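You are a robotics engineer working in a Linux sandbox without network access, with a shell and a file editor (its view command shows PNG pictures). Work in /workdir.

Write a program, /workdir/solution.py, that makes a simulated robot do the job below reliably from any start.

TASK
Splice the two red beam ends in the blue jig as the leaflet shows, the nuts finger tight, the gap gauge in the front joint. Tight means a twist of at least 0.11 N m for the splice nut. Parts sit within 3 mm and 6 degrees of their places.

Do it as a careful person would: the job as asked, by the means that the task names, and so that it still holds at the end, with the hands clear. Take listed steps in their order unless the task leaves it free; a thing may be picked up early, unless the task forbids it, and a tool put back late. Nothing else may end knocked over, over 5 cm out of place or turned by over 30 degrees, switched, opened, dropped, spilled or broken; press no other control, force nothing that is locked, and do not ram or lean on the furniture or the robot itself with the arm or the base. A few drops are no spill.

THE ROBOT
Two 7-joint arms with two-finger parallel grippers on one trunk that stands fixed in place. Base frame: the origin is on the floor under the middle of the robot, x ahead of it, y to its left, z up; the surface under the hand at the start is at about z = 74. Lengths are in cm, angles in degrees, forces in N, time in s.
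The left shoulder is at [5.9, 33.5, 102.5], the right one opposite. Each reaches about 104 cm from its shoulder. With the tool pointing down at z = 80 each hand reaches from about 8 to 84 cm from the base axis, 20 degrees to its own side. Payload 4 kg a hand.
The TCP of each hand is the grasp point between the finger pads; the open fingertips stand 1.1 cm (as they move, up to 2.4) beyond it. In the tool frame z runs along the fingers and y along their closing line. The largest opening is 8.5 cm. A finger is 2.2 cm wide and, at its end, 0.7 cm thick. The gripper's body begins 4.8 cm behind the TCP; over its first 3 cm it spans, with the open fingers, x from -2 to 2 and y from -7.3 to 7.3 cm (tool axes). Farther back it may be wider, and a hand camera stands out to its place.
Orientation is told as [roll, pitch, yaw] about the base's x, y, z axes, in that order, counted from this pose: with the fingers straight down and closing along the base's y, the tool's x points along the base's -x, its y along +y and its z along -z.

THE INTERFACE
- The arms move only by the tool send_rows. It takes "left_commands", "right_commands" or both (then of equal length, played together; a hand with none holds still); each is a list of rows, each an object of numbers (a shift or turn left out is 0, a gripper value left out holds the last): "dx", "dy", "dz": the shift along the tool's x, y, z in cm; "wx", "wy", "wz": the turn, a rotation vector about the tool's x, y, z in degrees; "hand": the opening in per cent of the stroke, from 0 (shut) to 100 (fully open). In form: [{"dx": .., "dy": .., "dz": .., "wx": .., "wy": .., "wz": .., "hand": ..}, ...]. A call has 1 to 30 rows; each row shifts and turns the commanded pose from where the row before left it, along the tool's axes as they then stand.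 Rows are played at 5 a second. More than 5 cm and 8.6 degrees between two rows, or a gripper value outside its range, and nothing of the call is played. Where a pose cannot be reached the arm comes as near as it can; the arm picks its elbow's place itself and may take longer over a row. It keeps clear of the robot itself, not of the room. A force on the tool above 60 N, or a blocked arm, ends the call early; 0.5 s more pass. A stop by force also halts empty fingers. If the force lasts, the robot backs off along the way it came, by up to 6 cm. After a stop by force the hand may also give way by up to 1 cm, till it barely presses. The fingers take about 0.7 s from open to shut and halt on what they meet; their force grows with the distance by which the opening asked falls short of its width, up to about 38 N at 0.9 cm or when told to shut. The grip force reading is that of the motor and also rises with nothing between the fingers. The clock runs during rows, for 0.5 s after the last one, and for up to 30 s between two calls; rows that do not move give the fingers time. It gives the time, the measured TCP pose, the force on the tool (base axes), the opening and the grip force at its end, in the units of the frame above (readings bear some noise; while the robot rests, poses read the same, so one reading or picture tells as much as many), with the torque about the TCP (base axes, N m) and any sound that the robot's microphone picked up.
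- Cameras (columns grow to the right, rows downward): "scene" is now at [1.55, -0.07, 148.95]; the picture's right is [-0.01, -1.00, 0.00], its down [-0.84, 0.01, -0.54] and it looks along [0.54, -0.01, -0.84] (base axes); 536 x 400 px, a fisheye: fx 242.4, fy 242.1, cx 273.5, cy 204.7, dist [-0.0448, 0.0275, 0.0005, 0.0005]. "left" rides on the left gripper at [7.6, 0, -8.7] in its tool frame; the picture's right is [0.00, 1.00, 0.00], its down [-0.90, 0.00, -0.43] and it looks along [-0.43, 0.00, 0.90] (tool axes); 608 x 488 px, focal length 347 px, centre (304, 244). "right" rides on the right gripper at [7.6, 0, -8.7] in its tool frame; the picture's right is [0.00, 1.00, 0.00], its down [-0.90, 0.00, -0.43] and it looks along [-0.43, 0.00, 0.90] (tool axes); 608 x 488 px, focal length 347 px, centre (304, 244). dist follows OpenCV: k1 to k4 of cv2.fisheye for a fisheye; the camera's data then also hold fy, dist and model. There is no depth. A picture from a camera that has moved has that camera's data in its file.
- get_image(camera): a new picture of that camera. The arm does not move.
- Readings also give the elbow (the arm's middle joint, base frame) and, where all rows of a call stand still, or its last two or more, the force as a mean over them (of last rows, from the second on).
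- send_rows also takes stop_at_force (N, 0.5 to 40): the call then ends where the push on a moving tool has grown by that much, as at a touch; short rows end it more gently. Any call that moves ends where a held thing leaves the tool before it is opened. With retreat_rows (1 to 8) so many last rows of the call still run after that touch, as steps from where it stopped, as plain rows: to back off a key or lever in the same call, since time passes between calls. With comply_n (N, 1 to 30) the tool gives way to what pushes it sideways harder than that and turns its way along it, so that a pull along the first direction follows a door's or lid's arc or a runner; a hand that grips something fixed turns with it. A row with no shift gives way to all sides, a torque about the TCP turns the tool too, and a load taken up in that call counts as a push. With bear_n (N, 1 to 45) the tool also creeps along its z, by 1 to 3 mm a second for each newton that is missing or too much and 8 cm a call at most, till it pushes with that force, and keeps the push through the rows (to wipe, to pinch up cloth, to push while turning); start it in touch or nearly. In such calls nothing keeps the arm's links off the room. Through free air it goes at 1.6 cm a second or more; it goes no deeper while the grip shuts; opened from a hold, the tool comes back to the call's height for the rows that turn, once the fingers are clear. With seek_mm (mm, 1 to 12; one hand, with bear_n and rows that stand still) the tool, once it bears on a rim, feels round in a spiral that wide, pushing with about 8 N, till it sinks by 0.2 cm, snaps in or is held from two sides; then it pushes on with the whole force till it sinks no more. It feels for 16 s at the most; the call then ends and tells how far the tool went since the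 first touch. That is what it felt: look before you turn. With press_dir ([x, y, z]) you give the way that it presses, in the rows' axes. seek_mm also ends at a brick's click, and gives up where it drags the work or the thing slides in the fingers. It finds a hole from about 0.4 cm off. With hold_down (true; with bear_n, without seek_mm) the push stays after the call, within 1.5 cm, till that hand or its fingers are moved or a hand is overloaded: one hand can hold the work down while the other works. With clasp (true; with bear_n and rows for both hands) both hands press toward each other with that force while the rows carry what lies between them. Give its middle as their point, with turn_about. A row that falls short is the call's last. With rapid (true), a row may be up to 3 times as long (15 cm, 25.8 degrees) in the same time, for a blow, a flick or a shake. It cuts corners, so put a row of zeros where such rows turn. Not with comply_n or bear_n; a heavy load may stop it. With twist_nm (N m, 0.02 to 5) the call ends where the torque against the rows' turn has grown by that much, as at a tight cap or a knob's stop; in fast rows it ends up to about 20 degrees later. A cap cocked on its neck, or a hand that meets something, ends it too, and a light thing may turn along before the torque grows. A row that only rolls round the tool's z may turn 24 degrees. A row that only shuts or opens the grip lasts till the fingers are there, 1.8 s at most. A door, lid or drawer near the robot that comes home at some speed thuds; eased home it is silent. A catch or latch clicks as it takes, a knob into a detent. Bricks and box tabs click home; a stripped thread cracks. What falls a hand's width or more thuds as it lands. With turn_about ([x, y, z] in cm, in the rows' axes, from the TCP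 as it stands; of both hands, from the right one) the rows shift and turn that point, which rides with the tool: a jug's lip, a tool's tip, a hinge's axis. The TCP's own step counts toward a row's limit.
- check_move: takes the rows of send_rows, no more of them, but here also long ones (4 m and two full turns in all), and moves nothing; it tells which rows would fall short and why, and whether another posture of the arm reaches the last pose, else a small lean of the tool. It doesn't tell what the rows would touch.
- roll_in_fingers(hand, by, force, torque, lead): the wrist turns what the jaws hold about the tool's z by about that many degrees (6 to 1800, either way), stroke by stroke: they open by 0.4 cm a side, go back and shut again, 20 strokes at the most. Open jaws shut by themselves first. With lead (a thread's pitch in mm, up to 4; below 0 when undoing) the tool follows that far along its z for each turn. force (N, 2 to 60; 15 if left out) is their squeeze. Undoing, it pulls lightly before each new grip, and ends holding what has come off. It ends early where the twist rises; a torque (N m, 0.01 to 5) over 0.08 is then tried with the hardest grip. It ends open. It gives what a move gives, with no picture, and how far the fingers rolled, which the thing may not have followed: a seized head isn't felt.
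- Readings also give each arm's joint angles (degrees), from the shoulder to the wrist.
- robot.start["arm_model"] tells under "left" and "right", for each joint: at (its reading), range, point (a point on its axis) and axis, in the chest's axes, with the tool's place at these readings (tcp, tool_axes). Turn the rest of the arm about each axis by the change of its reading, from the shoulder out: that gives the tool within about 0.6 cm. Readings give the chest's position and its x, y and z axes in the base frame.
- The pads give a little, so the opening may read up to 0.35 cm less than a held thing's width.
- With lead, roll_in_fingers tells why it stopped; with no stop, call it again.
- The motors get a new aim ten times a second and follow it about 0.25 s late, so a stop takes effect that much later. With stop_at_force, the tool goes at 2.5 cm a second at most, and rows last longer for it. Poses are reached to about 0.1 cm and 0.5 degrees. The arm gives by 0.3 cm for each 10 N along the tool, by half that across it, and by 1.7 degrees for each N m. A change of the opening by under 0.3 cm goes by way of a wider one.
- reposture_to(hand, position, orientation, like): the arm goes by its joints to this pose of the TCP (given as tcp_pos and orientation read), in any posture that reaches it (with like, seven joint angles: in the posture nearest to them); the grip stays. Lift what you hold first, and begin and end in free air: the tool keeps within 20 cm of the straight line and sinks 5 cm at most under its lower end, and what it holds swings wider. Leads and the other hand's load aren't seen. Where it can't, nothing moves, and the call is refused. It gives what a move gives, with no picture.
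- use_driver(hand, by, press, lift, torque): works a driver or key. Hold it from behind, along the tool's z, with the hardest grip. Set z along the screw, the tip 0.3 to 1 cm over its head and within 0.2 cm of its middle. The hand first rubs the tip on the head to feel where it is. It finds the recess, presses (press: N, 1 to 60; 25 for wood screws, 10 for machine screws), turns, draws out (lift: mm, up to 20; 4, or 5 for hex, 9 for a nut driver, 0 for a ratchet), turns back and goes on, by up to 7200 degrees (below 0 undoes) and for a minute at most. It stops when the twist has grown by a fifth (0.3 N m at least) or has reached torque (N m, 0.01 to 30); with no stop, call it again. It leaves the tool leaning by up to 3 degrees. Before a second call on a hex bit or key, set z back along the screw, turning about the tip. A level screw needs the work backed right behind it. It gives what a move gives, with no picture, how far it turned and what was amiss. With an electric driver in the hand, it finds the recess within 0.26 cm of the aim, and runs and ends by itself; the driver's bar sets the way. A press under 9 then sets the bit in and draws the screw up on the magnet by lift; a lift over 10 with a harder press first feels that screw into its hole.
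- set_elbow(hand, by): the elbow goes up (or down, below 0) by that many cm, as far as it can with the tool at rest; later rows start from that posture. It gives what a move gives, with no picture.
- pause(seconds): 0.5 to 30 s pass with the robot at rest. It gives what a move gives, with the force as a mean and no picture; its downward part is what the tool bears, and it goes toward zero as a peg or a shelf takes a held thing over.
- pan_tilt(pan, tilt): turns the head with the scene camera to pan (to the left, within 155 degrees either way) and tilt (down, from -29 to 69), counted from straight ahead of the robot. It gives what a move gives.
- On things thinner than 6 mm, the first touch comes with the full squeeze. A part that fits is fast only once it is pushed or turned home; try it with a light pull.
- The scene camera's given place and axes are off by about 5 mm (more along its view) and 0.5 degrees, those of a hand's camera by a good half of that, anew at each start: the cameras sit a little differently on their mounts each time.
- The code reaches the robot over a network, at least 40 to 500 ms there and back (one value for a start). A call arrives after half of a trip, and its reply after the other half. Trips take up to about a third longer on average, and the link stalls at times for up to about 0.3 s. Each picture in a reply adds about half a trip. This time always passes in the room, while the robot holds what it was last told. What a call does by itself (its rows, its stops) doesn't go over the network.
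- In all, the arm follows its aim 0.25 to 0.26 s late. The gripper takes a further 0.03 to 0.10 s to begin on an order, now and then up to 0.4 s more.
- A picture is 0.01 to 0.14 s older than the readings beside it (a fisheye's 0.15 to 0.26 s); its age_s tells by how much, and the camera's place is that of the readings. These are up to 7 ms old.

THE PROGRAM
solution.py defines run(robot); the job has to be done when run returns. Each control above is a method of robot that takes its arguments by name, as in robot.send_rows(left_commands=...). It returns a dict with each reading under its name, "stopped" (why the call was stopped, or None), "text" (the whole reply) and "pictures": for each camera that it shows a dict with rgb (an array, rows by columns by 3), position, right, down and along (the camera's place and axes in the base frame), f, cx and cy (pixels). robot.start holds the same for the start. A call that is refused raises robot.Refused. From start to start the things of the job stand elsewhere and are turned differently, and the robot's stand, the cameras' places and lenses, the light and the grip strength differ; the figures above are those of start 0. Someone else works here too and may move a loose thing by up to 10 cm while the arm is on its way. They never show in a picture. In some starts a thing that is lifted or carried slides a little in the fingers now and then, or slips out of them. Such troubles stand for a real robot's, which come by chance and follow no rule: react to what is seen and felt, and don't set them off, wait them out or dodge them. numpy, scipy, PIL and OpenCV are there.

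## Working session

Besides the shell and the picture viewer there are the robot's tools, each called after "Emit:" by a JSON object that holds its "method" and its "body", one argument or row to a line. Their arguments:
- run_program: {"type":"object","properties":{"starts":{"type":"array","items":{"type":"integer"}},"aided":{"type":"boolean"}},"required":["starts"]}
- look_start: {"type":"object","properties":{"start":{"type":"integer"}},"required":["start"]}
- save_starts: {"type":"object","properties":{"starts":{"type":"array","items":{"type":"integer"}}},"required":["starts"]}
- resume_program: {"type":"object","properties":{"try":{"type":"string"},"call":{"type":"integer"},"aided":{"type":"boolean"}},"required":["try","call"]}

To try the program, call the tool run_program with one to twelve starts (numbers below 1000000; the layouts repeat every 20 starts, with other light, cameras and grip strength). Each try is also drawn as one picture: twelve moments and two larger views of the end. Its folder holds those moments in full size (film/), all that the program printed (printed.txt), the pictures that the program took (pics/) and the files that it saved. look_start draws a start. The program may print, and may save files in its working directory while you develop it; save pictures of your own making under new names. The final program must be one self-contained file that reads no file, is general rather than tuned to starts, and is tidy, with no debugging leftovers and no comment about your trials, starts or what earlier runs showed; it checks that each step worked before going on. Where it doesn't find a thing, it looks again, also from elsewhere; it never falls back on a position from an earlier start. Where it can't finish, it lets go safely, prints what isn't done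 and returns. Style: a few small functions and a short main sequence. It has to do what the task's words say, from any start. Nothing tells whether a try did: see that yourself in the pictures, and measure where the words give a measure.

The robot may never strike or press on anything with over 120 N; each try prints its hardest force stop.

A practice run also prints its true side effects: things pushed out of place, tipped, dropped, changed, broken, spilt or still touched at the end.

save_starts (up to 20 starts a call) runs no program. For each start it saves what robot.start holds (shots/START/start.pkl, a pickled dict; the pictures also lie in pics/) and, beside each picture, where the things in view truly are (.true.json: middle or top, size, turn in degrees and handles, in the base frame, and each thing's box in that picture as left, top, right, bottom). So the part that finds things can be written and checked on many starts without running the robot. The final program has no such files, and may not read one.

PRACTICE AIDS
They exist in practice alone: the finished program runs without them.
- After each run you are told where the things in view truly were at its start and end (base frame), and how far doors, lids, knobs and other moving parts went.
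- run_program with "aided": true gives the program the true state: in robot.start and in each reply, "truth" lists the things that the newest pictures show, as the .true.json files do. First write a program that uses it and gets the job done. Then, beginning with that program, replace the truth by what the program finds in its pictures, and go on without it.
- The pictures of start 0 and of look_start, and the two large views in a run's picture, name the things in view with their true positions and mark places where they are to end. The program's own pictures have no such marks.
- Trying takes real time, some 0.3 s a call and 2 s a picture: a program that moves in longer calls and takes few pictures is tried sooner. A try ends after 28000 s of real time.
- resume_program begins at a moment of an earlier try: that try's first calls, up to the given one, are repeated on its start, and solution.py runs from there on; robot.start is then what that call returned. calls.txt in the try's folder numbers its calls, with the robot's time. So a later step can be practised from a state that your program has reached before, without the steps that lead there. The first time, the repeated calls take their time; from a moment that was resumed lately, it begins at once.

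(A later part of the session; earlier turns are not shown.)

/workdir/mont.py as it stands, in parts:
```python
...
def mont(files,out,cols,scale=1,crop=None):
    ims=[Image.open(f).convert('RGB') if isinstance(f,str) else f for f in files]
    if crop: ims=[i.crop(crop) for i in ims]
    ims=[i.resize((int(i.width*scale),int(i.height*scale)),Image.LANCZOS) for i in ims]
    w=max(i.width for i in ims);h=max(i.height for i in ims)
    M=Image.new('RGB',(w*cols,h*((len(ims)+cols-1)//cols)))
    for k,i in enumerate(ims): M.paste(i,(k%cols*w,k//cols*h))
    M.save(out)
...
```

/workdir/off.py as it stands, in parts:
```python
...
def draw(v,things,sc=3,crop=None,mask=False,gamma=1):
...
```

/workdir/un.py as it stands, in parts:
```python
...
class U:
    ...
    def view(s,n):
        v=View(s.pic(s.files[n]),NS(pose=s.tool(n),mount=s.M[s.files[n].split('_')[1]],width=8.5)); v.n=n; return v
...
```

```bash
cd /workdir && tail -40 runs/032_start126/printed.txt | cut -c1-220; grep -n "" runs/032_start126/calls.txt | tail -70 | cut -c1-260
```

```text
Mishap: the arm fell short.
Mishap: the arm fell short.
Mishap: the arm fell short.
Mishap: the arm fell short.
Mishap: the arm fell short.
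Mishap: the arm fell short.
Mishap: the arm fell short.
Mishap: the arm fell short.
Mishap: the arm fell short.
Mishap: it found no way there; nothing moved.
Mishap: it found no way there; nothing moved.
Mishap: it found no way there; nothing moved.
Mishap: it found no way there; nothing moved.
Mishap: it found no way there; nothing moved.
Mishap: it found no way there; nothing moved.
Mishap: it found no way there; nothing moved.
Mishap: it found no way there; nothing moved.
Mishap: it found no way there; nothing moved.
Mishap: it found no way there; nothing moved.
Mishap: it found no way there; nothing moved.
Mishap: it found no way there; nothing moved.
Mishap: it found no way there; nothing moved.
Mishap: it found no way there; nothing moved.
Mishap: it found no way there; nothing moved.
Mishap: it found no way there; nothing moved.
Mishap: it found no way there; nothing moved.
Mishap: it found no way there; nothing moved.
Mishap: it found no way there; nothing moved.
Mishap: it found no way there; nothing moved.
Mishap: it found no way there; nothing moved.
Mishap: it found no way there; nothing moved.
Mishap: it found no way there; nothing moved.
Mishap: it found no way there; nothing moved.
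Mishap: it found no way there; nothing moved.
Mishap: it found no way there; nothing moved.
Mishap: it found no way there; nothing moved.
Mishap: it found no way there; nothing moved.
Mishap: it found no way there; nothing moved.
Mishap: it found no way there; nothing moved.
Not fitted: 1 x nut, 1 x gap gauge
1022:1022 2294.2 s send_rows
1023:1023 2295.8 s send_rows
1024:1024 2296.6 s send_rows
1025:1025 2296.7 s get_image
1026:1026 2298.8 s send_rows
1027:1027 2302.2 s send_rows
1028:1028 2303.5 s send_rows
1029:1029 2304.7 s send_rows
1030:1030 2305.9 s send_rows
1031:1031 2307.1 s send_rows
1032:1032 2308.5 s send_rows
1033:1033 2312.5 s send_rows
1034:1034 2313.3 s send_rows
1035:1035 2313.4 s get_image
1036:1036 2316.3 s send_rows
1037:1037 2317.1 s send_rows
1038:1038 2317.2 s get_image
1039:1039 2320.1 s send_rows
1040:1040 2320.9 s send_rows
1041:1041 2321.0 s get_image
1042:1042 2356.6 s send_rows
1043:1043 2357.4 s send_rows
1044:1044 2357.5 s get_image
1045:1045 2359.2 s send_rows
1046:1046 2362.0 s send_rows
1047:1047 2363.0 s send_rows
1048:1048 2365.0 s send_rows
1049:1049 2366.2 s send_rows
1050:1050 2369.0 s send_rows
1051:1051 2375.7 s send_rows
1052:1052 2376.5 s send_rows
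1053:1053 2377.3 s send_rows
1054:1054 2378.2 s send_rows
1055:1055 2379.0 s send_rows
1056:1056 2379.8 s send_rows
1057:1057 2380.8 s send_rows
1058:1058 2381.6 s send_rows
1059:1059 2382.5 s send_rows
1060:1060 2383.6 s send_rows
1061:1061 2388.0 s send_rows
1062:1062 2389.1 s send_rows
1063:1063 2390.2 s send_rows
1064:1064 2391.3 s send_rows
1065:1065 2392.4 s send_rows
1066:1066 2393.5 s send_rows
1067:1067 2394.6 s send_rows
1068:1068 2395.7 s send_rows
1069:1069 2396.9 s send_rows
1070:1070 2398.0 s send_rows
1071:1071 2399.1 s send_rows
1072:1072 2400.2 s send_rows
1073:1073 2401.3 s send_rows
1074:1074 2402.4 s send_rows
1075:1075 2403.6 s send_rows
1076:1076 2404.7 s send_rows
1077:1077 2405.8 s send_rows
1078:1078 2406.9 s send_rows
1079:1079 2408.0 s send_rows
1080:1080 2409.1 s send_rows
1081:1081 2410.2 s send_rows
1082:1082 2411.3 s send_rows
1083:1083 2412.4 s send_rows
1084:1084 2413.6 s send_rows
1085:1085 2414.7 s send_rows
1086:1086 2415.9 s send_rows
1087:1087 2417.0 s send_rows
1088:1088 2418.1 s send_rows
1089:1089 2419.2 s send_rows
1090:1090 2420.3 s send_rows
1091:1091 2421.4 s send_rows
```

```bash
cd /workdir && ls src; wc -l src/*; ls runs/032_start126 | head; grep -n "class Arm" -A 260 solution.py
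```

```text
a_geom.py
b_vision.py
c_find.py
d_arm.py
e_bench.py
f_task.py
  193 src/a_geom.py
  219 src/b_vision.py
  257 src/c_find.py
  145 src/d_arm.py
  118 src/e_bench.py
  432 src/f_task.py
 1364 total
calls.txt
film
film.png
pics
printed.txt
solution.py
678:class Arm:
679-    """One arm with its camera; load is the thing in its fingers, in the tool frame."""
680-
681-    def __init__(self, robot, side):
682-        self.robot, self.side, self.load, self.asked = robot, side, None, 8.5
683-        self.shoulder = np.add(robot.start["chest position"], robot.start["arm_model"][side]["point"][1])
684-        self.sign = np.sign(self.shoulder[1])
685-        self.rest = shift(42, 52 * self.sign, 102) @ turn(z=90 * self.sign) @ DOWN
686-        self.read(robot.start)
687-        self.mount = inv(self.pose) @ camera_pose(robot.start["pictures"][side])
688-
689-    def read(self, reply):
690-        told = shift(*reply[self.side + "_tcp_pos"])
691-        told[:3, :3] = Rotation.from_euler("xyz", reply[self.side + "_orientation"], degrees=True).as_matrix()
692-        self.pose = told @ DOWN
693-        self.width = reply[self.side + "_gripper_width"]
694-        self.flipped = reply[self.side + "_joint angles"][5] < 0
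695-        return reply
696-
697-    def call(self, control, **arguments):
698-        return self.read(getattr(self.robot, control)(hand=self.side, **arguments))
699-
700-    def send(self, rows, **options):
701-        """Plays the rows; gives the reason if they were stopped."""
702-        for first in range(0, len(rows), 30):
703-            reply = self.read(self.robot.send_rows(**{self.side + "_commands": rows[first:first + 30]}, **options))
704-            if self.load and (self.width < self.asked + 0.15 or "left the tool" in (reply["stopped"] or "")):
705-                lost, self.load = self.load, None
706-                raise Trouble(f"the {lost.shape.name} slipped out of the fingers")
707-            if reply["stopped"]:
708-                return reply["stopped"]
709-        return None
710-
711-    def follow(self, poses, **options):
712-        steps = [inv(a) @ b for a, b in zip([self.pose] + poses, poses)]
713-        return self.send([dict(zip(("dx", "dy", "dz", "wx", "wy", "wz"), map(float, [*step[:3, 3], *rotvec(step)])))
714-                          for step in steps], **options)
715-
716-    def grip(self, width):
717-        self.asked = width
718-        if abs(width - self.width) > 0.1:
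719-            self.send([{"hand": float(np.clip(width / 8.5 * 100, 0, 100))}, {}])
720-
721-    def look(self):
722-        self.send([{}])
723-        return View(self.robot.get_image(camera=self.side)["pictures"][self.side], self)
724-
725-    def posture(self, pose):
726-        """With the elbow up: the distance from shoulder to wrist, the wrist's bend and its roll."""
727-        reach = pose[:3, 3] - 31 * pose[:3, 2] - self.shoulder
728-        span = norm(reach)
729-        along = min((span ** 2 + 42.1 ** 2 - 31.4 ** 2) / (2 * span), 42.1)
730-        up = unit(np.cross(reach, np.cross([0, 0, 1], reach)))
731-        forearm = unit(reach * (1 - along / span) - up * np.sqrt(42.1 ** 2 - along ** 2)) @ pose[:3, :3]
732-        return span, np.degrees(np.arccos(forearm[2])), np.degrees(np.arctan2(-forearm[1], forearm[0]))
733-
734-    def reaches(self, pose, stretch=0):
735-        span, bend, roll = self.posture(pose)
736-        before_trunk = pose[0, 3] - 31 * pose[0, 2] > 8 + max(0, abs(pose[1, 3] - self.shoulder[1]) - 52)
737-        return 28 < span < 70.5 + stretch and 15 < bend < 108 and abs(roll) < 150 and before_trunk
738-
739-    def strain(self, pose):
740-        """Small where the wrist has little to roll, and the camera is on the robot's side."""
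741-        roll = self.posture(pose)[2]
742-        return (abs(roll - self.posture(self.pose)[2]) + 1.5 * abs(abs(roll) - 100)) / 150
743-
744-    def path(self, start, end, step=4.0):
745-        """Poses from start to end, turning the way that keeps the wrist within its range."""
746-        def parts(pose):
747-            lean = unit(np.cross([0, 0, -1], pose[:3, 2])) * (180 - tilt_of(pose))
748-            return np.r_[pose[:3, 3], lean, yaw_of(turn(*-lean) @ pose)]
749-        a, b = parts(start), parts(end)
750-        rolled = self.posture(start)[2] - self.posture(end)[2]
751-        b[6] = a[6] + rolled + wrap(b[6] - a[6] - rolled)
752-        count = int(np.ceil(max(norm((b - a)[:3]), norm((b - a)[3:]) / 1.75) / step - 1e-6))
753-        return [shift(*s[:3]) @ turn(*s[3:6]) @ turn(z=s[6]) @ DOWN for s in np.linspace(a, b, count + 1)[1:]]
754-
755-    def room(self, things, poses, width=None):
756-        """The least distance of the hand and its load from the things, over all of the poses."""
757-        points = np.vstack([finger_points(width or self.width, side) for side in (1, -1)])
758-        if self.load and not width:
759-            points = np.vstack([points, moved(self.load.pose, self.load.shape.points)])
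760-        return min(clearance(things, np.vstack([moved(pose, some) for pose in poses])) - radius
761-                   for some, radius in ((points, 0), (HAND_BODY, BALL)))
762-
763-    def travel(self, end, things):
764-        """Goes to a pose by the lowest way that is clear, if need be nearer to the robot."""
765-        def way(stops, step):
766-            return [pose for a, b in zip(stops, stops[1:]) for pose in self.path(a, b, step)] + [end]
767-        needed = min(2.5, self.room(things, [self.pose, end]) - 0.2)
768-        for rise, back in sorted(grid([0, 2, 4, 7, 11, 16], [0, 8, 16]), key=sum):
769-            a, b = shift(z=rise) @ self.pose, shift(z=rise) @ end
770-            stops = [self.pose, a, shift(x=-back) @ a, shift(x=-back) @ b, b, end]
771-            if self.room(things, way(stops, 1.5)) >= needed:
772-                stopped = self.follow(way(stops, 3.0 if self.load else 4.0))
773-                if stopped or norm((end - self.pose)[:3, 3]) > 1 or norm(rotvec(inv(end) @ self.pose)) > 3:
774-                    raise Trouble(stopped or "the arm fell short")
775-                return
776-        raise Trouble("no clear way for the arm")
777-
778-    def settle(self, pose):
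779-        """Corrects the last fraction of a millimetre."""
780-        for _ in range(4):
781-            turned = norm(rotvec(inv(self.pose) @ pose)) > 0.45
782-            if apart(self.pose, pose) < 0.05 and not turned:
783-                break
784-            self.follow([pose if turned else placed(self.pose, pose[:3, 3])] * 2)
785-
786-    def creep(self, pose, step, force):
787-        """Goes straight to a pose in steps of this length, and tells whether it was stopped twice at one place."""
788-        stops = []
789-        while self.follow(self.path(self.pose, pose, step) + [pose], stop_at_force=force):
790-            if len(stops) > 3 or stops and norm(self.pose[:3, 3] - stops[-1]) < 0.15:
791-                return True
792-            stops.append(self.pose[:3, 3])
793-        return False
794-
795-    def rise(self, height):
796-        end = shift(z=height) @ self.pose
797-        return self.follow(self.path(self.pose, end, 1.5) + [end])
798-
799-    def park(self):
800-        self.call("reposture_to", position=self.rest[:3, 3].tolist(), orientation=[0, 0, float(yaw_of(self.rest))],
801-                  like=[-27, 15, 0, 97, 0, 68, 117])
802-
803-    def heading(self, spot):
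804-        return np.degrees(np.arctan2(spot[1] - self.shoulder[1], spot[0] - self.shoulder[0]))
805-
806-    def look_from(self, spot, roll, height, things):
807-        """A picture from above a spot, leaning toward the shoulder as far as reach and room demand."""
808-        axis = unit(np.cross([0, 0, 1], self.shoulder - spot))
809-        for back, lean in grid([height, height + 5, height + 10], [0, 8, 16, 24, -8, -16, 32, 40, 48]):
810-            pose = shift(*spot) @ turn(*axis * lean) @ turn(z=self.heading(spot) + 180 - roll) @ DOWN @ shift(z=-back)
811-            if self.reaches(pose) and self.room(things, [pose]) > 3:
812-                self.travel(pose, things)
813-                return [self.look()]
814-        return []
815-
816-
817-# ---------------------------------------------------------------- what is where
818-
819-class Bench:
820-    """The arms and all that is known to be on the table: fixed things stay, loose ones may be moved."""
821-
822-    def __init__(self, robot):
823-        self.robot, self.arms = robot, [Arm(robot, "left"), Arm(robot, "right")]
824-        self.arm, self.jig, self.fixed, self.loose = None, None, [], []
825-        self.wanted, self.tried, self.gripped, self.surveys = None, [], [], 0
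826-        self.mishaps = Trouble, robot.Refused, ValueError, cv2.error  # the last two: too little in a picture
827-
828-    def things(self, but=None):
829-        return self.fixed + [thing for thing in self.loose if thing is not but and thing.score > LIKELY]
830-
831-    def use(self, arm):
832-        """Makes room for an arm by sending the other one to rest, where a flipped wrist is also righted."""
833-        if self.arm and (self.arm is not arm or arm.flipped):
834-            try:
835-                self.arm.travel(self.arm.rest, self.things())
836-            finally:
837-                if apart(self.arm.pose, self.arm.rest) < 10:
838-                    self.arm.park()
839-        self.arm = arm
840-        return arm
841-
842-    def nearest_arm(self, spot):
843-        return min(self.arms, key=lambda arm: norm(arm.shoulder - spot) - 6 * (arm is self.arm))
844-
845-    def find_jig(self):
846-        """Finds the jig, and measures on it how each camera sits on its hand."""
847-        for arm in self.arms:
848-            arm.park()
849-        for pan, tilt in ((0, 52), (15, 45), (-15, 60)):
850-            self.robot.pan_tilt(pan=pan, tilt=tilt)
851-            self.robot.pause(seconds=0.5)
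852-            rough = spot_jig(self.robot.get_image(camera="scene")["pictures"]["scene"])
853-            if rough is not None and all(self.calibrate(self.use(arm), rough) for arm in self.arms):
854-                return
855-        raise Trouble("the jig is not to be seen")
856-
857-    def calibrate(self, arm, rough):
858-        self.fixed = [Thing(LEAFLET, rough @ shift(10, y) @ turn(y=-63)) for y in (-15, 15)]
859-        views = []
860-        for x, y, roll, height in ((0, 0, -130, 22), (-4, -9, -85, 13), (2, -9, -30, 20),
861-                                   (-2, 0, 30, 12), (2, 9, 90, 20), (-4, 9, 140, 13)):
862-            views += arm.look_from(rough[:3, 3] + [x, y * arm.sign, 0], roll, height, self.fixed)
863-        guess = search(JIG, [rough @ turn(z=yaw) for yaw in range(-8, 9, 2)], views, around(5, 0.4), 3)[0]
864-        arm.mount, jig = fit_mount(views, arm.mount, fit(JIG, guess, views, LEVEL, (8, 6, 5)).pose)
865-        self.jig = jig.pose
866-        self.fixed.append(Thing(JIG, jig.pose))
867-        return jig.score > LIKELY
868-
869-    def survey(self, roll=140, height=19):
870-        """Looks over the whole table."""
871-        views = []
872-        for arm in sorted(self.arms, key=lambda arm: arm is not self.arm):
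873-            self.use(arm).grip(8.5)
874-            for x, y in ((-12, 6), (-12, 19), (-12, 32), (-12, 45), (7, 45), (7, 32), (7, 19), (7, 6)):
875-                views += arm.look_from(self.jig[:3, 3] + [x, y * arm.sign, 0], roll, height, self.things())
876-        if not self.loose:
877-            self.fixed = [thing for thing in self.fixed if thing.shape is not LEAFLET] + find_leaflet(views, self.jig)
878-        self.update(views, area(self.jig, (-22, 28), (-55, 55)))
879-
880-    def inspect(self, spot):
881-        """Looks closely at a spot and its surroundings, from three sides."""
882-        arm = self.use(self.nearest_arm(spot))
883-        arm.grip(8.5)
884-        way = np.sign(arm.posture(arm.pose)[2])
885-        views = [view for roll in (140, 75, 10) for view in arm.look_from(spot, way * roll, 11, self.things())]
886-        if views:
887-            self.update(views, area(shift(*spot), (np.clip(self.jig[0, 3] - 22.5 - spot[0], -12, 0), 12), (-12, 12)))
888-
889-    def update(self, views, cells):
890-        """Checks the loose things on the cells against the pictures, and adds what is new there."""
891-        kept = []
892-        for thing in self.loose:
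893-            near = nearest_views(views, thing.pose[:3, 3], 3)
894-            if len(near) < 2 or norm(cells - thing.pose[:2, 3], axis=2).min() > CELL:
895-                kept.append(thing)
896-            else:
897-                again = refit(thing, near, self.things(but=thing))
898-                kept += [again] * (again.score > max(SURE, 0.8 * thing.score))
899-        found = find_things(views, cells, self.fixed + [thing for thing in kept if thing.score > LIKELY],
900-                            self.wanted.shape if self.surveys else None)
901-        self.fixed += [thing for thing in found if thing.shape in (BOARD, RACK)]
902-        self.loose = kept + [thing for thing in found if thing not in self.fixed]
903-
904-    def hints(self, seat):
905-        """The loose things to go for next: first those that lie in a seat's way, then those that may fill it."""
906-        def tries(thing):
907-            return sum(apart(thing.pose, pose) < 1.5 for pose in self.tried)
908-
909-        def promise(thing):
910-            return blocks(thing, seat) + thing.score + 0.3 * (thing.shape is seat.shape) - 0.1 * tries(thing)
911-
912-        fresh = [thing for thing in self.loose if thing.score > LIKELY and tries(thing) < 3]
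913-        unsure = [thing for thing in self.loose if seat.shape in FASTENERS and thing.score < SURE and not tries(thing)]
914-        return sorted([thing for thing in fresh if thing.shape is seat.shape or blocks(thing, seat)] + unsure,
915-                      key=promise, reverse=True)
916-
917-    def find(self, seat):
918-        """The part to take next for a seat, freshly seen; when no hint is left, the table is surveyed anew."""
919-        if seat is not self.wanted:
920-            self.wanted, self.tried, self.gripped, self.surveys = seat, [], [], 0
921-        while (hints := self.hints(seat)[:10 - len(self.tried)]) or self.surveys < 3:
922-            if not hints:
923-                self.tried, self.surveys = [], self.surveys + 1
924-                self.survey(140 - 85 * self.surveys, 16)
925-                continue
926-            self.tried.append(hints[0].pose)
927-            self.inspect(hints[0].pose[:3, 3])
928-            part = best(thing for thing in self.loose
929-                        if apart(thing.pose, hints[0].pose) < 2 and (thing.shape is seat.shape or blocks(thing, seat)))
930-            if part and part.score > LIKELY:
931-                return part
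932-        return None
933-
934-
935-# ---------------------------------------------------------------- planning a grip
936-
937-# For each part: its width between the pads, how much wider the jaws open, the fingertips' height over its
938-# middle, the headings of the grip, the leans of the hand, and how deep it sinks into its seat.
```

```bash
cd /workdir && grep -n "class Bench" -A 110 solution.py; grep -n "^def let_go" -A 130 solution.py
```

```text
819:class Bench:
820-    """The arms and all that is known to be on the table: fixed things stay, loose ones may be moved."""
821-
822-    def __init__(self, robot):
823-        self.robot, self.arms = robot, [Arm(robot, "left"), Arm(robot, "right")]
824-        self.arm, self.jig, self.fixed, self.loose = None, None, [], []
825-        self.wanted, self.tried, self.gripped, self.surveys = None, [], [], 0
826-        self.mishaps = Trouble, robot.Refused, ValueError, cv2.error  # the last two: too little in a picture
827-
828-    def things(self, but=None):
829-        return self.fixed + [thing for thing in self.loose if thing is not but and thing.score > LIKELY]
830-
831-    def use(self, arm):
832-        """Makes room for an arm by sending the other one to rest, where a flipped wrist is also righted."""
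833-        if self.arm and (self.arm is not arm or arm.flipped):
834-            try:
835-                self.arm.travel(self.arm.rest, self.things())
836-            finally:
837-                if apart(self.arm.pose, self.arm.rest) < 10:
838-                    self.arm.park()
839-        self.arm = arm
840-        return arm
841-
842-    def nearest_arm(self, spot):
843-        return min(self.arms, key=lambda arm: norm(arm.shoulder - spot) - 6 * (arm is self.arm))
844-
845-    def find_jig(self):
846-        """Finds the jig, and measures on it how each camera sits on its hand."""
847-        for arm in self.arms:
848-            arm.park()
849-        for pan, tilt in ((0, 52), (15, 45), (-15, 60)):
850-            self.robot.pan_tilt(pan=pan, tilt=tilt)
851-            self.robot.pause(seconds=0.5)
852-            rough = spot_jig(self.robot.get_image(camera="scene")["pictures"]["scene"])
853-            if rough is not None and all(self.calibrate(self.use(arm), rough) for arm in self.arms):
854-                return
855-        raise Trouble("the jig is not to be seen")
856-
857-    def calibrate(self, arm, rough):
858-        self.fixed = [Thing(LEAFLET, rough @ shift(10, y) @ turn(y=-63)) for y in (-15, 15)]
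859-        views = []
860-        for x, y, roll, height in ((0, 0, -130, 22), (-4, -9, -85, 13), (2, -9, -30, 20),
861-                                   (-2, 0, 30, 12), (2, 9, 90, 20), (-4, 9, 140, 13)):
862-            views += arm.look_from(rough[:3, 3] + [x, y * arm.sign, 0], roll, height, self.fixed)
863-        guess = search(JIG, [rough @ turn(z=yaw) for yaw in range(-8, 9, 2)], views, around(5, 0.4), 3)[0]
864-        arm.mount, jig = fit_mount(views, arm.mount, fit(JIG, guess, views, LEVEL, (8, 6, 5)).pose)
865-        self.jig = jig.pose
866-        self.fixed.append(Thing(JIG, jig.pose))
867-        return jig.score > LIKELY
868-
869-    def survey(self, roll=140, height=19):
870-        """Looks over the whole table."""
871-        views = []
872-        for arm in sorted(self.arms, key=lambda arm: arm is not self.arm):
873-            self.use(arm).grip(8.5)
874-            for x, y in ((-12, 6), (-12, 19), (-12, 32), (-12, 45), (7, 45), (7, 32), (7, 19), (7, 6)):
875-                views += arm.look_from(self.jig[:3, 3] + [x, y * arm.sign, 0], roll, height, self.things())
876-        if not self.loose:
877-            self.fixed = [thing for thing in self.fixed if thing.shape is not LEAFLET] + find_leaflet(views, self.jig)
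878-        self.update(views, area(self.jig, (-22, 28), (-55, 55)))
879-
880-    def inspect(self, spot):
881-        """Looks closely at a spot and its surroundings, from three sides."""
882-        arm = self.use(self.nearest_arm(spot))
883-        arm.grip(8.5)
884-        way = np.sign(arm.posture(arm.pose)[2])
885-        views = [view for roll in (140, 75, 10) for view in arm.look_from(spot, way * roll, 11, self.things())]
886-        if views:
887-            self.update(views, area(shift(*spot), (np.clip(self.jig[0, 3] - 22.5 - spot[0], -12, 0), 12), (-12, 12)))
888-
889-    def update(self, views, cells):
890-        """Checks the loose things on the cells against the pictures, and adds what is new there."""
891-        kept = []
892-        for thing in self.loose:
893-            near = nearest_views(views, thing.pose[:3, 3], 3)
894-            if len(near) < 2 or norm(cells - thing.pose[:2, 3], axis=2).min() > CELL:
895-                kept.append(thing)
896-            else:
897-                again = refit(thing, near, self.things(but=thing))
898-                kept += [again] * (again.score > max(SURE, 0.8 * thing.score))
899-        found = find_things(views, cells, self.fixed + [thing for thing in kept if thing.score > LIKELY],
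900-                            self.wanted.shape if self.surveys else None)
901-        self.fixed += [thing for thing in found if thing.shape in (BOARD, RACK)]
902-        self.loose = kept + [thing for thing in found if thing not in self.fixed]
903-
904-    def hints(self, seat):
905-        """The loose things to go for next: first those that lie in a seat's way, then those that may fill it."""
906-        def tries(thing):
907-            return sum(apart(thing.pose, pose) < 1.5 for pose in self.tried)
908-
909-        def promise(thing):
910-            return blocks(thing, seat) + thing.score + 0.3 * (thing.shape is seat.shape) - 0.1 * tries(thing)
911-
912-        fresh = [thing for thing in self.loose if thing.score > LIKELY and tries(thing) < 3]
913-        unsure = [thing for thing in self.loose if seat.shape in FASTENERS and thing.score < SURE and not tries(thing)]
914-        return sorted([thing for thing in fresh if thing.shape is seat.shape or blocks(thing, seat)] + unsure,
915-                      key=promise, reverse=True)
916-
917-    def find(self, seat):
918-        """The part to take next for a seat, freshly seen; when no hint is left, the table is surveyed anew."""
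919-        if seat is not self.wanted:
920-            self.wanted, self.tried, self.gripped, self.surveys = seat, [], [], 0
921-        while (hints := self.hints(seat)[:10 - len(self.tried)]) or self.surveys < 3:
922-            if not hints:
923-                self.tried, self.surveys = [], self.surveys + 1
924-                self.survey(140 - 85 * self.surveys, 16)
925-                continue
926-            self.tried.append(hints[0].pose)
927-            self.inspect(hints[0].pose[:3, 3])
928-            part = best(thing for thing in self.loose
929-                        if apart(thing.pose, hints[0].pose) < 2 and (thing.shape is seat.shape or blocks(thing, seat)))
1268:def let_go(bench):
1269-    """Frees the working hand: what it holds is stood on the table, and it rises clear."""
1270-    arm = bench.arm
1271-    if arm.load:
1272-        places = free_places(bench, bench.use(arm), arm.load, Grip(0, inv(arm.load.pose), arm.width))
1273-        set_down(bench, arm, next(places, placed(arm.pose @ arm.load.pose, bench.jig[:3, 3] + [-14, 0, 1])))
1274-    arm.grip(min(arm.width + 1, 8.5))
1275-    arm.rise(max(0, TABLE + 13 - arm.pose[2, 3]))
1276-
1277-
1278-def recover(bench, seat):
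1279-    """After a mishap: frees the hand, and looks what has become of the part and of the bolts that stand free."""
1280-    hand, spot = bench.arm.pose, np.r_[bench.arm.pose[:2, 3], TABLE + 4]
1281-    let_go(bench)
1282-    if seat.shape is NUT and apart(hand, seat.pose) < 1.5:
1283-        finish_nut(bench, seat, hand)
1284-    if seat.shape is WASHER and apart(hand, seat.pose) < 6:
1285-        finish_washer(bench, seat)
1286-    bench.inspect(spot)
1287-    plates = [thing for thing in bench.things() if thing.shape is PLATE]
1288-    seats = [seat] * (seat.shape is not NUT) + [bolt for bolt in bench.fixed if bolt.shape is BOLT
1289-                                                and all(plate.distance(bolt.pose[:3, 3]) > 4 for plate in plates)]
1290-    if seats and norm(spot - bench.jig[:3, 3]) < 12 + 2 * seat.shape.size:
1291-        confirm(bench, seats)
1292-
1293-
1294-# ---------------------------------------------------------------- the job
1295-
1296-# The leaflet's steps: each part with its seat in the jig's frame.
1297-STEPS = ([(BOLT, shift(0, y, 4.13)) for y in HOLES] + [(PLATE, shift(0, 0, 3.3))]
1298-         + [(BEAM, shift(0, y, 3.8)) for y in (-4.77, 4.77)] + [(PLATE, shift(0, 0, 4.3))]
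1299-         + [(WASHER, shift(0, y, 4.72)) for y in HOLES] + [(NUT, shift(0, y, 5.35)) for y in HOLES]
1300-         + [(GAUGE, shift(-4.72, 0, 6.52))])
1301-
1302-
1303-def assemble(bench):
1304-    """Fills the seats in the leaflet's order, going on after each mishap."""
1305-    seats, mishap = [Thing(shape, bench.jig @ pose) for shape, pose in STEPS], False
1306-    for _ in range(4 * len(seats)):
1307-        seat = next((seat for seat in seats if seat not in bench.fixed), None)
1308-        if not seat:
1309-            return
1310-        try:
1311-            if mishap:
1312-                recover(bench, seat)
1313-            elif part := bench.find(seat):
1314-                install(bench, part, seat)
1315-            else:
1316-                print(f"No {seat.shape.name} is to be seen.")
1317-                return
1318-            mishap = False
1319-        except bench.mishaps as trouble:
1320-            print(f"Mishap: {trouble}.")
1321-            mishap = True
1322-
1323-
1324-def withdraw(bench):
1325-    """Takes the hands clear of the work, and tells what is not done."""
1326-    done = Counter(thing.shape for thing in bench.fixed)
1327-    lacking = [f"{count} x {shape.name}" for shape, count in (Counter(shape for shape, _ in STEPS) - done).items()]
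1328-    print("Not fitted: " + ", ".join(lacking) if lacking else "The splice is complete.")
1329-    with suppress(*bench.mishaps):
1330-        if bench.arm:
1331-            let_go(bench)
1332-            bench.use(None)
1333-
1334-
1335-def run(robot):
1336-    bench = Bench(robot)
1337-    try:
1338-        bench.find_jig()
1339-        bench.survey()
1340-        assemble(bench)
1341-    except bench.mishaps as trouble:
1342-        print(f"Stopped: {trouble}.")
1343-    finally:
1344-        withdraw(bench)
```

View /workdir/runs/032_start126/film.png

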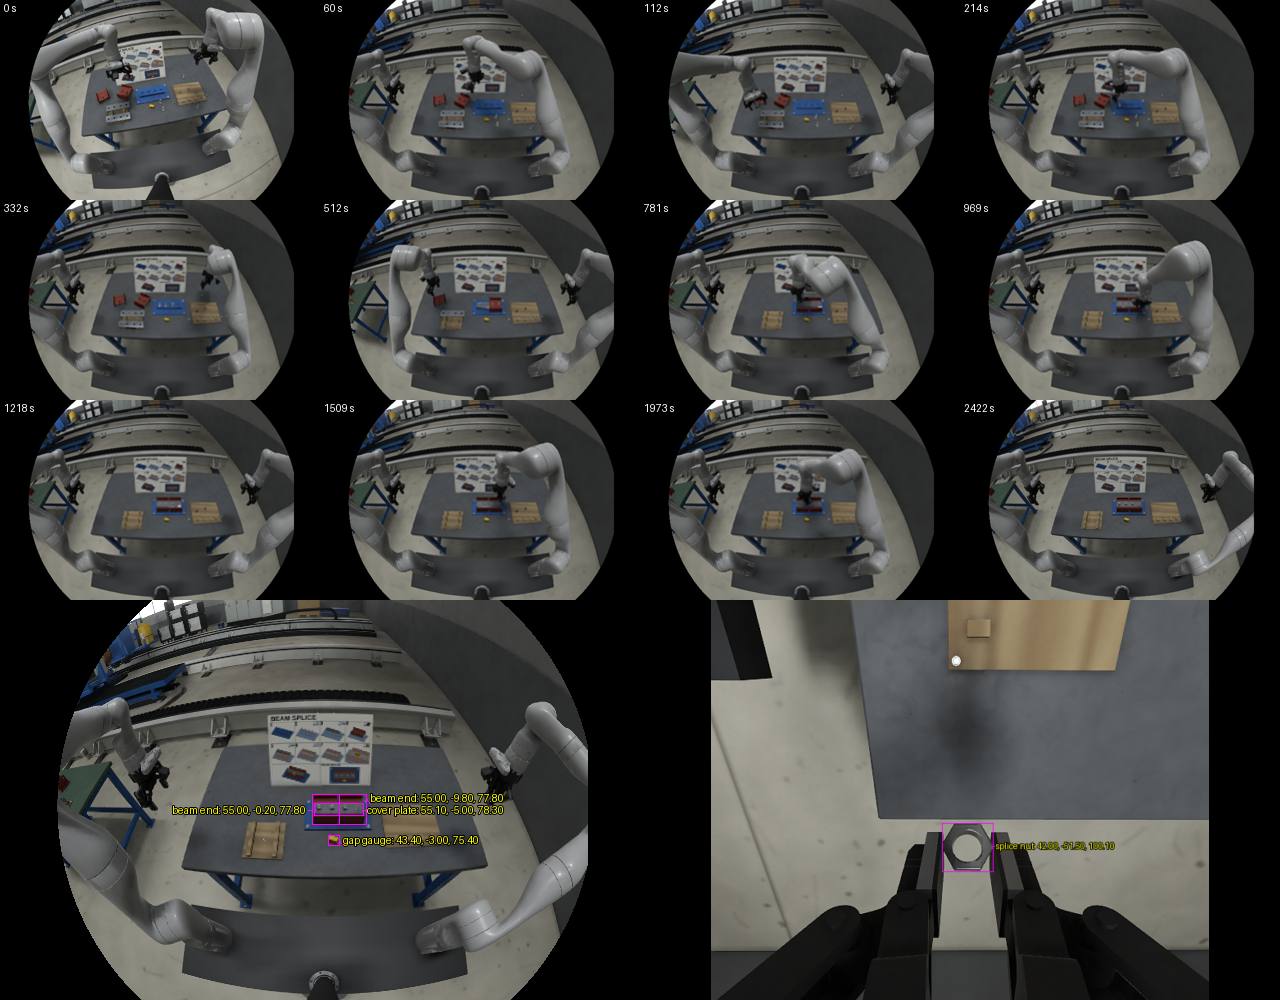

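```bash
cd /workdir; head -12 runs/032_start126/printed.txt; ls runs/032_start126/pics | tail -12; ls runs/032_start126/film; for f in $(ls runs/032_start126/pics/*.json | tail -5); do echo $f; cut -c1-420 $f | tr -d '\n ' | cut -c1-420; echo; done; sed -n 935,1130p solution.py
```

```text
Mishap: the fingers missed the washer.
Mishap: the washer slipped out of the fingers.
Mishap: the fingers missed the washer.
Mishap: the washer slipped out of the fingers.
Mishap: the washer slipped out of the fingers.
Mishap: the washer slipped out of the fingers.
Mishap: the arm fell short.
Mishap: the arm fell short.
Mishap: the arm fell short.
Mishap: the arm fell short.
Mishap: the arm fell short.
Mishap: the arm fell short.
958_right.json
958_right.png
961_right.json
961_right.png
964_right.json
964_right.png
972_right.json
972_right.png
994_right.json
994_right.png
997_right.json
997_right.png
00_0s.png
01_60s.png
02_112s.png
03_214s.png
04_332s.png
05_512s.png
06_781s.png
07_969s.png
08_1218s.png
09_1509s.png
10_1973s.png
11_2422s.png
runs/032_start126/pics/961_right.json
{"position":[58.9,-26.14,95.0],"right":[-0.0142,-0.9999,-0.0019],"down":[-0.9039,0.012,0.4275],"along":[-0.4274,0.0077,-0.904],"f":346.6,"cx":304.0,"cy":244.0,"age_s":0.055}

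runs/032_start126/pics/964_right.json
{"position":[54.82,-32.78,91.12],"right":[-0.8801,-0.4749,-0.0011],"down":[-0.4285,0.7931,0.4329],"along":[-0.2047,0.3814,-0.9014],"f":346.6,"cx":304.0,"cy":244.0,"age_s":0.046}

runs/032_start126/pics/972_right.json
{"position":[58.85,-4.71,93.94],"right":[-0.8697,-0.4935,0.0023],"down":[-0.4446,0.7853,0.4308],"along":[-0.2144,0.3736,-0.9024],"f":346.6,"cx":304.0,"cy":244.0,"age_s":0.039}

runs/032_start126/pics/994_right.json
{"position":[47.18,-38.4,94.94],"right":[-0.6469,0.7626,-0.0031],"down":[0.6863,0.584,0.4335],"along":[0.3324,0.2784,-0.9011],"f":346.6,"cx":304.0,"cy":244.0,"age_s":0.038}

runs/032_start126/pics/997_right.json
{"position":[54.93,-40.64,94.97],"right":[-0.9654,-0.2606,0.0018],"down":[-0.2343,0.8711,0.4316],"along":[-0.1141,0.4162,-0.9021],"f":346.6,"cx":304.0,"cy":244.0,"age_s":0.053}

# ---------------------------------------------------------------- planning a grip

# For each part: its width between the pads, how much wider the jaws open, the fingertips' height over its
# middle, the headings of the grip, the leans of the hand, and how deep it sinks into its seat.
Handling = namedtuple("Handling", "width spare tips headings leans depth")
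HANDLING = {
    BOLT: Handling(1.2, 1.6, -0.75, range(0, 360, 15), [0], 0.65),
    PLATE: Handling(5.0, 1.2, -0.25, [90, 270], [0, 8, -8, 14, -14], 3.0),
    BEAM: Handling(0.6, 1.6, 0.45, [90, 270], [0, 8, -8, 16, -16, 24, -24], 2.4),
    WASHER: Handling(2.4, 1.3, -0.1, range(0, 360, 15), [0], 1.4),
    NUT: Handling(1.9, 1.2, -0.35, range(0, 360, 60), [0], 1.14),
    GAUGE: Handling(1.7, 1.2, -0.3, [90, 270], [0, 10, -10], 1.4),
}
# A grip's pose is that of the tool in the part's frame; rest is how the part is to lie when it is set down, and
# skew is how the tool stands off that pose until the closing fingers have turned the part.
Grip = namedtuple("Grip", "cost pose width rest skew", defaults=[turn(), turn()])
Plan = namedtuple("Plan", "cost arm grip opening goal")


def square_grips(shape, leans):
    """The ways to hold a part for fitting it; where there is room under a plate, the fingers reach past its rim."""
    how, grips = HANDLING[shape], []
    for lean, heading, x, deeper in grid(leans, how.headings, [4.725, -4.725] if shape is BEAM else [0],
                                         [0, 0.6] if shape is PLATE else [0]):
        tips = shift(x, 0, how.tips + 1.1 * abs(np.sin(np.radians(lean)))) @ turn(z=heading) @ turn(y=lean) @ DOWN
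        grips.append(Grip(abs(lean) - 15 * deeper, tips @ shift(z=deeper - finger_reach(how.width)), how.width))
    return grips


def rough_grips(part):
    """The ways to get hold of a small part that lies askew, next to a wall or far away."""
    shape, level, grips = part.shape, tilt_of(part.pose) < 1, []
    first = yaw_of(part.pose) if level else np.degrees(np.arctan2(part.pose[1, 2], part.pose[0, 2]))
    step = 15 if shape in (NUT, WASHER) or level and shape is BOLT else 90
    middle = inv(part.pose) @ shift(*moved(part.pose, np.array([0, 0, 0.5 * (shape is BOLT)])))
    for heading, lean, aside, deep in grid(range(0, 360, step), range(-60, 61, 12), [-0.75, -0.4, 0, 0.4, 0.75],
                                           [0.6, 0.35, 0.1, -0.15]):
        tips = middle @ turn(z=first + heading) @ turn(y=lean) @ DOWN @ shift(aside, 0, deep)
        x, y, z = moved(inv(tips), shape.points).T
        slant, skew = 180 - tilt_of(tips), abs(tips[2, 1])
        across = 2 * (abs(y) + abs(shape.radii[:, 0]) * norm(tips[:2, 1]))
        width, held = (np.max(across[(abs(x) < 1.1 - rim) & (z < -rim)], initial=0) for rim in (-0.1, 0.18))
        rights = slant < 63 and skew < 0.2
        if held > max(0.95 * width, 0.85 * HANDLING[shape].width):
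            cost = max(abs(lean), slant) / 4 + 40 * skew if rights else abs(lean) / 4 + 55 + 15 * (heading % 90 > 0)
            cost += 25 * (0.6 - deep) + 5 * abs(aside) + 15 * (held - HANDLING[shape].width)
            rest = turn() if rights else placed(part.pose, 0)
            grips.append(Grip(cost, tips @ shift(z=-finger_reach(held)), held, rest))
    return grips


def spare_grips(shape):
    """The ways to get hold of a large part that has fallen badly: off its middle, askew, less deep, or by a rim."""
    middle, places, grips = square_grips(shape, range(-48, 49, 12)), [0, 1.5, -1.5, 3, -3], []
    if shape is PLATE:
        places += [5, -5, 7.5, -7.5]
        middle += [Grip(50, turn(y=side) @ turn(z=heading) @ DOWN @ shift(z=-3.7), 0.6, turn(y=-side / 2))
                   for side, heading in grid([90, -90], [90, 270])]
    for grip, (y, angle, back) in product(middle, grid(places, range(-20, 21, 10), [0, 0.25])):
        skew = shift(z=1.4 + grip.width / 2 * np.radians(abs(angle))) @ turn(x=angle) @ shift(z=-1.4)
        cost = grip.cost + y * y + abs(angle) + 40 * back
        grips.append(grip._replace(cost=cost, pose=shift(y=y) @ grip.pose @ shift(z=-back), skew=skew))
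    return grips


def choose(bench, part, grips, goals, least=0.12, stretch=0):
    """The arm, grip and goal that leave the most room at the least cost; a grip that has failed costs more."""
    spare, things, plans = HANDLING[part.shape].spare, bench.things(but=part), []
    for arm, grip in product(bench.arms, grips):
        way = [shift(z=0.2) @ part.pose @ grip.pose @ grip.skew @ shift(z=-back) for back in (0, 1, 2.5, 5)]
        if not (arm.reaches(way[0], stretch) and arm.reaches(way[-1], stretch)):
            continue
        for opening in grip.width + np.array([spare, spare / 2]):
            room = min(arm.room(things, way, opening), arm.room(things, way[:1], grip.width))
            if room > least:
                cost = grip.cost + 3 * (arm is not bench.arm) + arm.strain(way[0]) - 10 * (opening - grip.width)
                cost += 25 * sum(apart(way[0], old) < 1.5 and norm(rotvec(inv(old) @ way[0])) < 25
                                 for old in bench.gripped)
                plans.append(Plan(cost - 60 * min(room, 0.4) - 3 * min(room, 1.5), arm, grip, opening, None))
            if room > 0.2:
                break
    for plan in sorted(plans, key=lambda plan: plan.cost)[:200]:
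        for goal in goals(plan.arm, plan.grip):
            if all(plan.arm.reaches(shift(z=height) @ goal @ plan.grip.pose) for height in (0, 5)):
                return plan._replace(goal=goal)
    return None


def plan_fitting(bench, part, seat):
    """How one arm can take a part straight to its seat, if it can."""
    def goals(arm, grip):
        return sorted((seat.pose @ turn(z=angle) for angle in range(0, 360, part.shape.period)),
                      key=lambda goal: arm.strain(goal @ grip.pose))
    if part.shape is not seat.shape or part.shape.small and tilt_of(part.pose) > 1:
        return None
    return choose(bench, part, square_grips(part.shape, HANDLING[part.shape].leans), goals)


def free_places(bench, arm, part, grip):
    """Poses for a part on the bare table in front of the jig, where both arms get at it, or for a plate on its rack."""
    def crowding(spot):
        return abs(spot[1]) / 30 - min([shape.size + 4] + [thing.distance(spot) for thing in things])

    things, shape, foot = bench.things(but=part), part.shape, part.shape.foot(grip.rest)
    spots = sorted(bench.jig[:3, 3] + grid([-11, -13.5, -16], range(-12, 13, 3), [foot]), key=crowding)
    racks = [(thing.pose @ shift(x, 0, 2 + foot), 180) for thing in things for x in (4.5, -4.5) if thing.shape is RACK]
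    for spot, step in racks * (shape is PLATE) + [(shift(*spot), 15) for spot in spots[:8]]:
        for goal in sorted((spot @ turn(z=angle) @ grip.rest for angle in range(0, 360, step)),
                           key=lambda goal: arm.strain(goal @ grip.pose) + 5 * abs(goal[0, 2] + 0.2)):
            above = shift(z=1) @ goal
            if (arm.reaches(goal @ grip.pose) and clearance(things, moved(above, shape.points)) > 0.9
                    and arm.room(things, [above @ grip.pose], grip.width + 1.2) > 0.3 and apart(goal, part.pose) > 2):
                yield goal


def plan_moving(bench, part):
    """How a part can be brought to a better place and if possible stood upright; if need be with no margins left."""
    def goals(arm, grip):
        return free_places(bench, arm, part, grip)
    grips = rough_grips(part) if part.shape.small else spare_grips(part.shape)
    return choose(bench, part, grips, goals) or choose(bench, part, grips, goals, least=-0.1, stretch=2.3)


# ---------------------------------------------------------------- handling parts

def pinch(arm, tool, width, things):
    """Grips a washer softly and as low as can be. If only the very tips get at its uneven rim, they turn it
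    until they hold it across a narrow side, from which it does not roll off."""
    def room(pose):
        return arm.room(things, [shift(z=0.5) @ pose], width + 0.5)

    for spare_tries in (4, 3, 2, 1, 0):
        shallow = arm.creep(shift(z=-0.4) @ tool, 0.12, 3.5) and tilt_of(tool) > 179
        arm.grip(width - 0.45)
        angle = np.interp(arm.width, [2.3, 2.41], [7, 18])
        turned = arm.pose @ turn(z=angle if room(arm.pose @ turn(z=18)) > 0.1 else -angle)
        if not (spare_tries and shallow and 2.305 < arm.width < 2.5 and room(turned) > 0.1):
            return
        arm.follow(arm.path(arm.pose, turned) + [turned])
        arm.grip(width + 0.5)
        arm.follow(arm.path(arm.pose, shift(z=0.2) @ tool) + [shift(z=0.2) @ tool])


def pick(bench, part, plan):
    """Takes a part as planned, after a last look from right above it."""
    arm, grip, name = bench.use(plan.arm), plan.grip, part.shape.name
    bench.gripped.append(part.pose @ grip.pose @ grip.skew)
    arm.grip(8.5)
    arm.travel(bench.gripped[-1] @ shift(z=-5), bench.things())
    seen = fit(part.shape, part.pose, [arm.look()], LEVEL, others=screens(bench.things(but=part), part.pose[:3, 3]))
    if seen.score < 0.5 * part.score or apart(seen.pose, part.pose) > 0.4:
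        raise Trouble(f"the {name} is no longer there")
    arm.grip(plan.opening)
    tool = seen.pose @ grip.pose @ grip.skew
    if arm.creep(tool @ shift(z=-0.6), 0.5, 5):
        raise Trouble(f"the fingers met something above the {name}")
    arm.settle(tool @ shift(z=-0.6))
    if part.shape is WASHER and grip.width > 2:
        pinch(arm, tool, grip.width, bench.things(but=part))
    else:
        arm.creep(tool, 0.12, 3.5)
        arm.grip(0)
    if not -0.3 < arm.width - grip.width < 0.4 + tilt_of(grip.skew) / 25:
        raise Trouble(f"the fingers missed the {name}")
    arm.load = Thing(part.shape, grip.skew @ shift(y=-(inv(arm.pose) @ tool)[1, 3]) @ inv(arm.pose) @ seen.pose)
    bench.loose.remove(part)
    if arm.creep(shift(z=5) @ arm.pose, 0.5, 20):
        arm.load = None
        raise Trouble(f"the {name} does not come free")


def check_load(arm):
    """Looks whether the load has slid in the fingers, and takes note of where it is now."""
    view, shape, held = arm.look(), arm.load.shape, arm.load.pose
    view.pose = inv(arm.pose) @ view.pose
    stiffness, steps = LEVEL if shape.small else PINCHED, np.arange(-1.5, 1.55, 0.1)
    swung = [shift(z=2) @ turn(y=angle) @ shift(z=-2) @ held for angle in range(-24, 25, 4)]
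    offsets = grid(steps / 2, [0], [0]) if shape is WASHER else grid([0] if shape.small else steps, [0], steps[12:])
    kept = fit(shape, held, [view], stiffness, (3, 2, 2))
    slid = best(fit(shape, pose, [view], stiffness, (3, 2, 2))
                for pose in search(shape, [held] if shape is WASHER else swung, [view], offsets, 1.3, 3))
    if slid.score > max(kept.score + 0.1, 0.25):
        arm.load.pose = slid.pose
    elif kept.score > LIKELY:
        arm.load.pose = kept.pose


def release(arm):
    arm.load = None
    arm.grip(min(arm.width + 1, 8.5))
    arm.follow(arm.path(arm.pose, arm.pose @ shift(z=-2.5), 1.0))
    arm.rise(2.5)


def set_down(bench, arm, goal):
    """Stands the load on the table."""
```

```bash
cd /workdir && export OMP_NUM_THREADS=1; python - <<'E'
from un import *
u=U('032_126')
mont([draw(u.view(n),[],1,gamma=.8) for n in u.ns[-4:]],'tmp/b.png',2)
E
sed -n 1130,1267p solution.py
```

```text
    """Stands the load on the table."""
    shape = arm.load.shape
    arm.travel(shift(z=5) @ goal @ inv(arm.load.pose), bench.things())
    check_load(arm)
    tool = goal @ inv(arm.load.pose)
    if not arm.creep(shift(z=1.5) @ tool, 0.5, 5):
        arm.creep(shift(z=-1) @ tool, 0.12, 3)
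    release(arm)
    bench.loose.append(Thing(shape, goal, 0.9))


def insert(bench, arm, goal):
    """Lowers the load into its seat, and feels for the way in if it lands on a rim."""
    def left():
        return arm.pose[2, 3] - home[2, 3]

    def press(force):
        arm.creep(shift(z=-left() - 0.5) @ arm.pose, 0.12, force)

    shape, depth = arm.load.shape, HANDLING[arm.load.shape].depth
    slack = {PLATE: 0.8, WASHER: 0.7, NUT: THREAD + 0.3}.get(shape, 0.3)
    arm.travel(shift(z=depth + 2.5) @ goal @ inv(arm.load.pose), bench.things())
    for aside in (0, 0.08, -0.08, 0.16, -0.16, 0.24, -0.24):
        check_load(arm)
        home = goal @ shift(y=aside * (shape is GAUGE)) @ inv(arm.load.pose)
        if not arm.creep(shift(z=depth + 0.35) @ home, 0.4, 5):
            arm.settle(shift(z=depth + 0.35) @ home)
            arm.creep(shift(z=-0.5) @ home, 0.12, 4)
        if (aside and left() > slack) or (shape is NUT and depth < left() < slack):
            arm.send([{}] * 3, bear_n=8, seek_mm=3)
            press(4)
        if 0.15 < left() < depth - 0.4:
            press(9)
        if left() < slack:
            return
        arm.rise(depth + 1.3 - left())
    raise Trouble(f"the {shape.name} does not go into its place")


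def tighten(bench, seat, left):
    """Runs a nut down what is left of its way until it has proved tight twice; one that binds is turned back first."""
    def roll(by, **limit):
        reply = arm.call("roll_in_fingers", by=by, force=15, lead=float(np.sign(by) * PITCH), **limit)
        return np.sign(by) * abs(reply["fingers rolled"]) / 3600 * PITCH, "torque asked" in (reply["stopped"] or "")

    arm, proofs = bench.arm, 0
    for _ in range(12):
        if not arm.load:
            arm.grip(max(arm.width, 2.7))
            height = finger_reach(2) + HANDLING[NUT].tips + max(left, 0)
            arm.creep(shift(*seat.pose[:3, 3]) @ shift(z=height) @ turn(z=yaw_of(arm.pose)) @ DOWN, 0.12, 5)
        arm.load = None
        gone, tight = roll(720, torque=TWIST)
        left -= gone
        if tight and left > 0.25:
            left, tight = min(left - roll(-360)[0], THREAD), False
        proofs = proofs + 1 if tight else 0
        if proofs == 2:
            bench.fixed.append(seat)
            arm.rise(5)
            return
    raise Trouble("the nut does not run down its bolt")


def close_views(bench, spot):
    """Pictures of a spot on the jig from two sides."""
    arm = bench.use(bench.arm)
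    arm.grip(8.5)
    roll = arm.posture(arm.pose)[2]
    views = [view for back in (0, 70) for view in arm.look_from(spot, roll - back * np.sign(roll), 9, bench.things())]
    if not views:
        raise Trouble("the hand gets no view of the jig")
    return views


def finish_nut(bench, seat, hand):
    """Goes on tightening a nut if it has stayed on its bolt; the hand comes back turned as it was."""
    spot = seat.pose[:3, 3]
    views, heights = close_views(bench, spot), np.arange(0, THREAD + 0.2, 0.1)
    poses = search(NUT, [seat.pose @ turn(z=a) for a in range(0, 60, 10)], views, around(0.2, 0.1, heights), 1.3, 3)
    seen = best(fit(NUT, pose, views, others=screens(bench.fixed, spot)) for pose in poses)
    if seen.score > 0.33 and apart(seen.pose, seat.pose) < 0.3 and tilt_of(seen.pose) < 10:
        bench.loose = [thing for thing in bench.loose if apart(thing.pose, seat.pose) > 1]
        bench.arm.travel(placed(hand, spot + [0, 0, 7]), bench.things())
        bench.arm.grip(3.1)
        tighten(bench, seat, min(seen.pose[2, 3] - spot[2], THREAD))


def finish_washer(bench, seat):
    """Strokes down both sides of a bolt, twice and crosswise, in case a washer hangs cocked on its tip."""
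    arm = bench.arm
    for headings in ((0, 180), (90, 270)):
        tool = min((seat.pose @ shift(z=finger_reach(1.6) + 0.3) @ turn(z=a) @ DOWN for a in headings), key=arm.strain)
        if arm.reaches(shift(z=4) @ tool):
            arm.travel(shift(z=4) @ tool, bench.things())
            arm.grip(1.6)
            arm.settle(shift(z=2.5) @ tool)
            arm.creep(tool, 0.12, 4)
            arm.rise(4)


def confirm(bench, seats):
    """Looks which of the seats hold their parts; a part that sits amiss counts as loose again."""
    views = close_views(bench, np.mean([seat.pose[:3, 3] for seat in seats], axis=0))
    for seat in seats:
        bench.fixed = [thing for thing in bench.fixed if thing is not seat]
        neighbours = [thing for thing in bench.fixed if apart(thing.pose, seat.pose) < 10]
        seen = fit(seat.shape, seat.pose, views, others=neighbours)
        least, slant = (0.33, 10) if seat.shape.small else (0.4, 6)
        if seen.score > least:
            bench.loose = [thing for thing in bench.loose
                           if thing.shape is not seat.shape or apart(thing.pose, seen.pose) > 1]
            if norm((seen.pose - seat.pose)[:3, 3]) < 0.3 and tilt_of(seen.pose) < slant:
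                bench.fixed.append(seat)
            else:
                bench.loose.append(seen)


def install(bench, part, seat):
    """Brings a part into its seat or, if it lies badly for that, to a better place."""
    fitting = plan_fitting(bench, part, seat)
    plan = fitting or plan_moving(bench, part)
    if not plan:
        raise Trouble(f"there is no way to take hold of the {part.shape.name}")
    pick(bench, part, plan)
    if not fitting:
        set_down(bench, plan.arm, plan.goal)
        return
    insert(bench, plan.arm, plan.goal)
    if part.shape is NUT:
        tighten(bench, seat, THREAD)
    else:
        release(plan.arm)
        confirm(bench, [seat])
    if seat not in bench.fixed:
        raise Trouble(f"the {part.shape.name} does not sit right")
```

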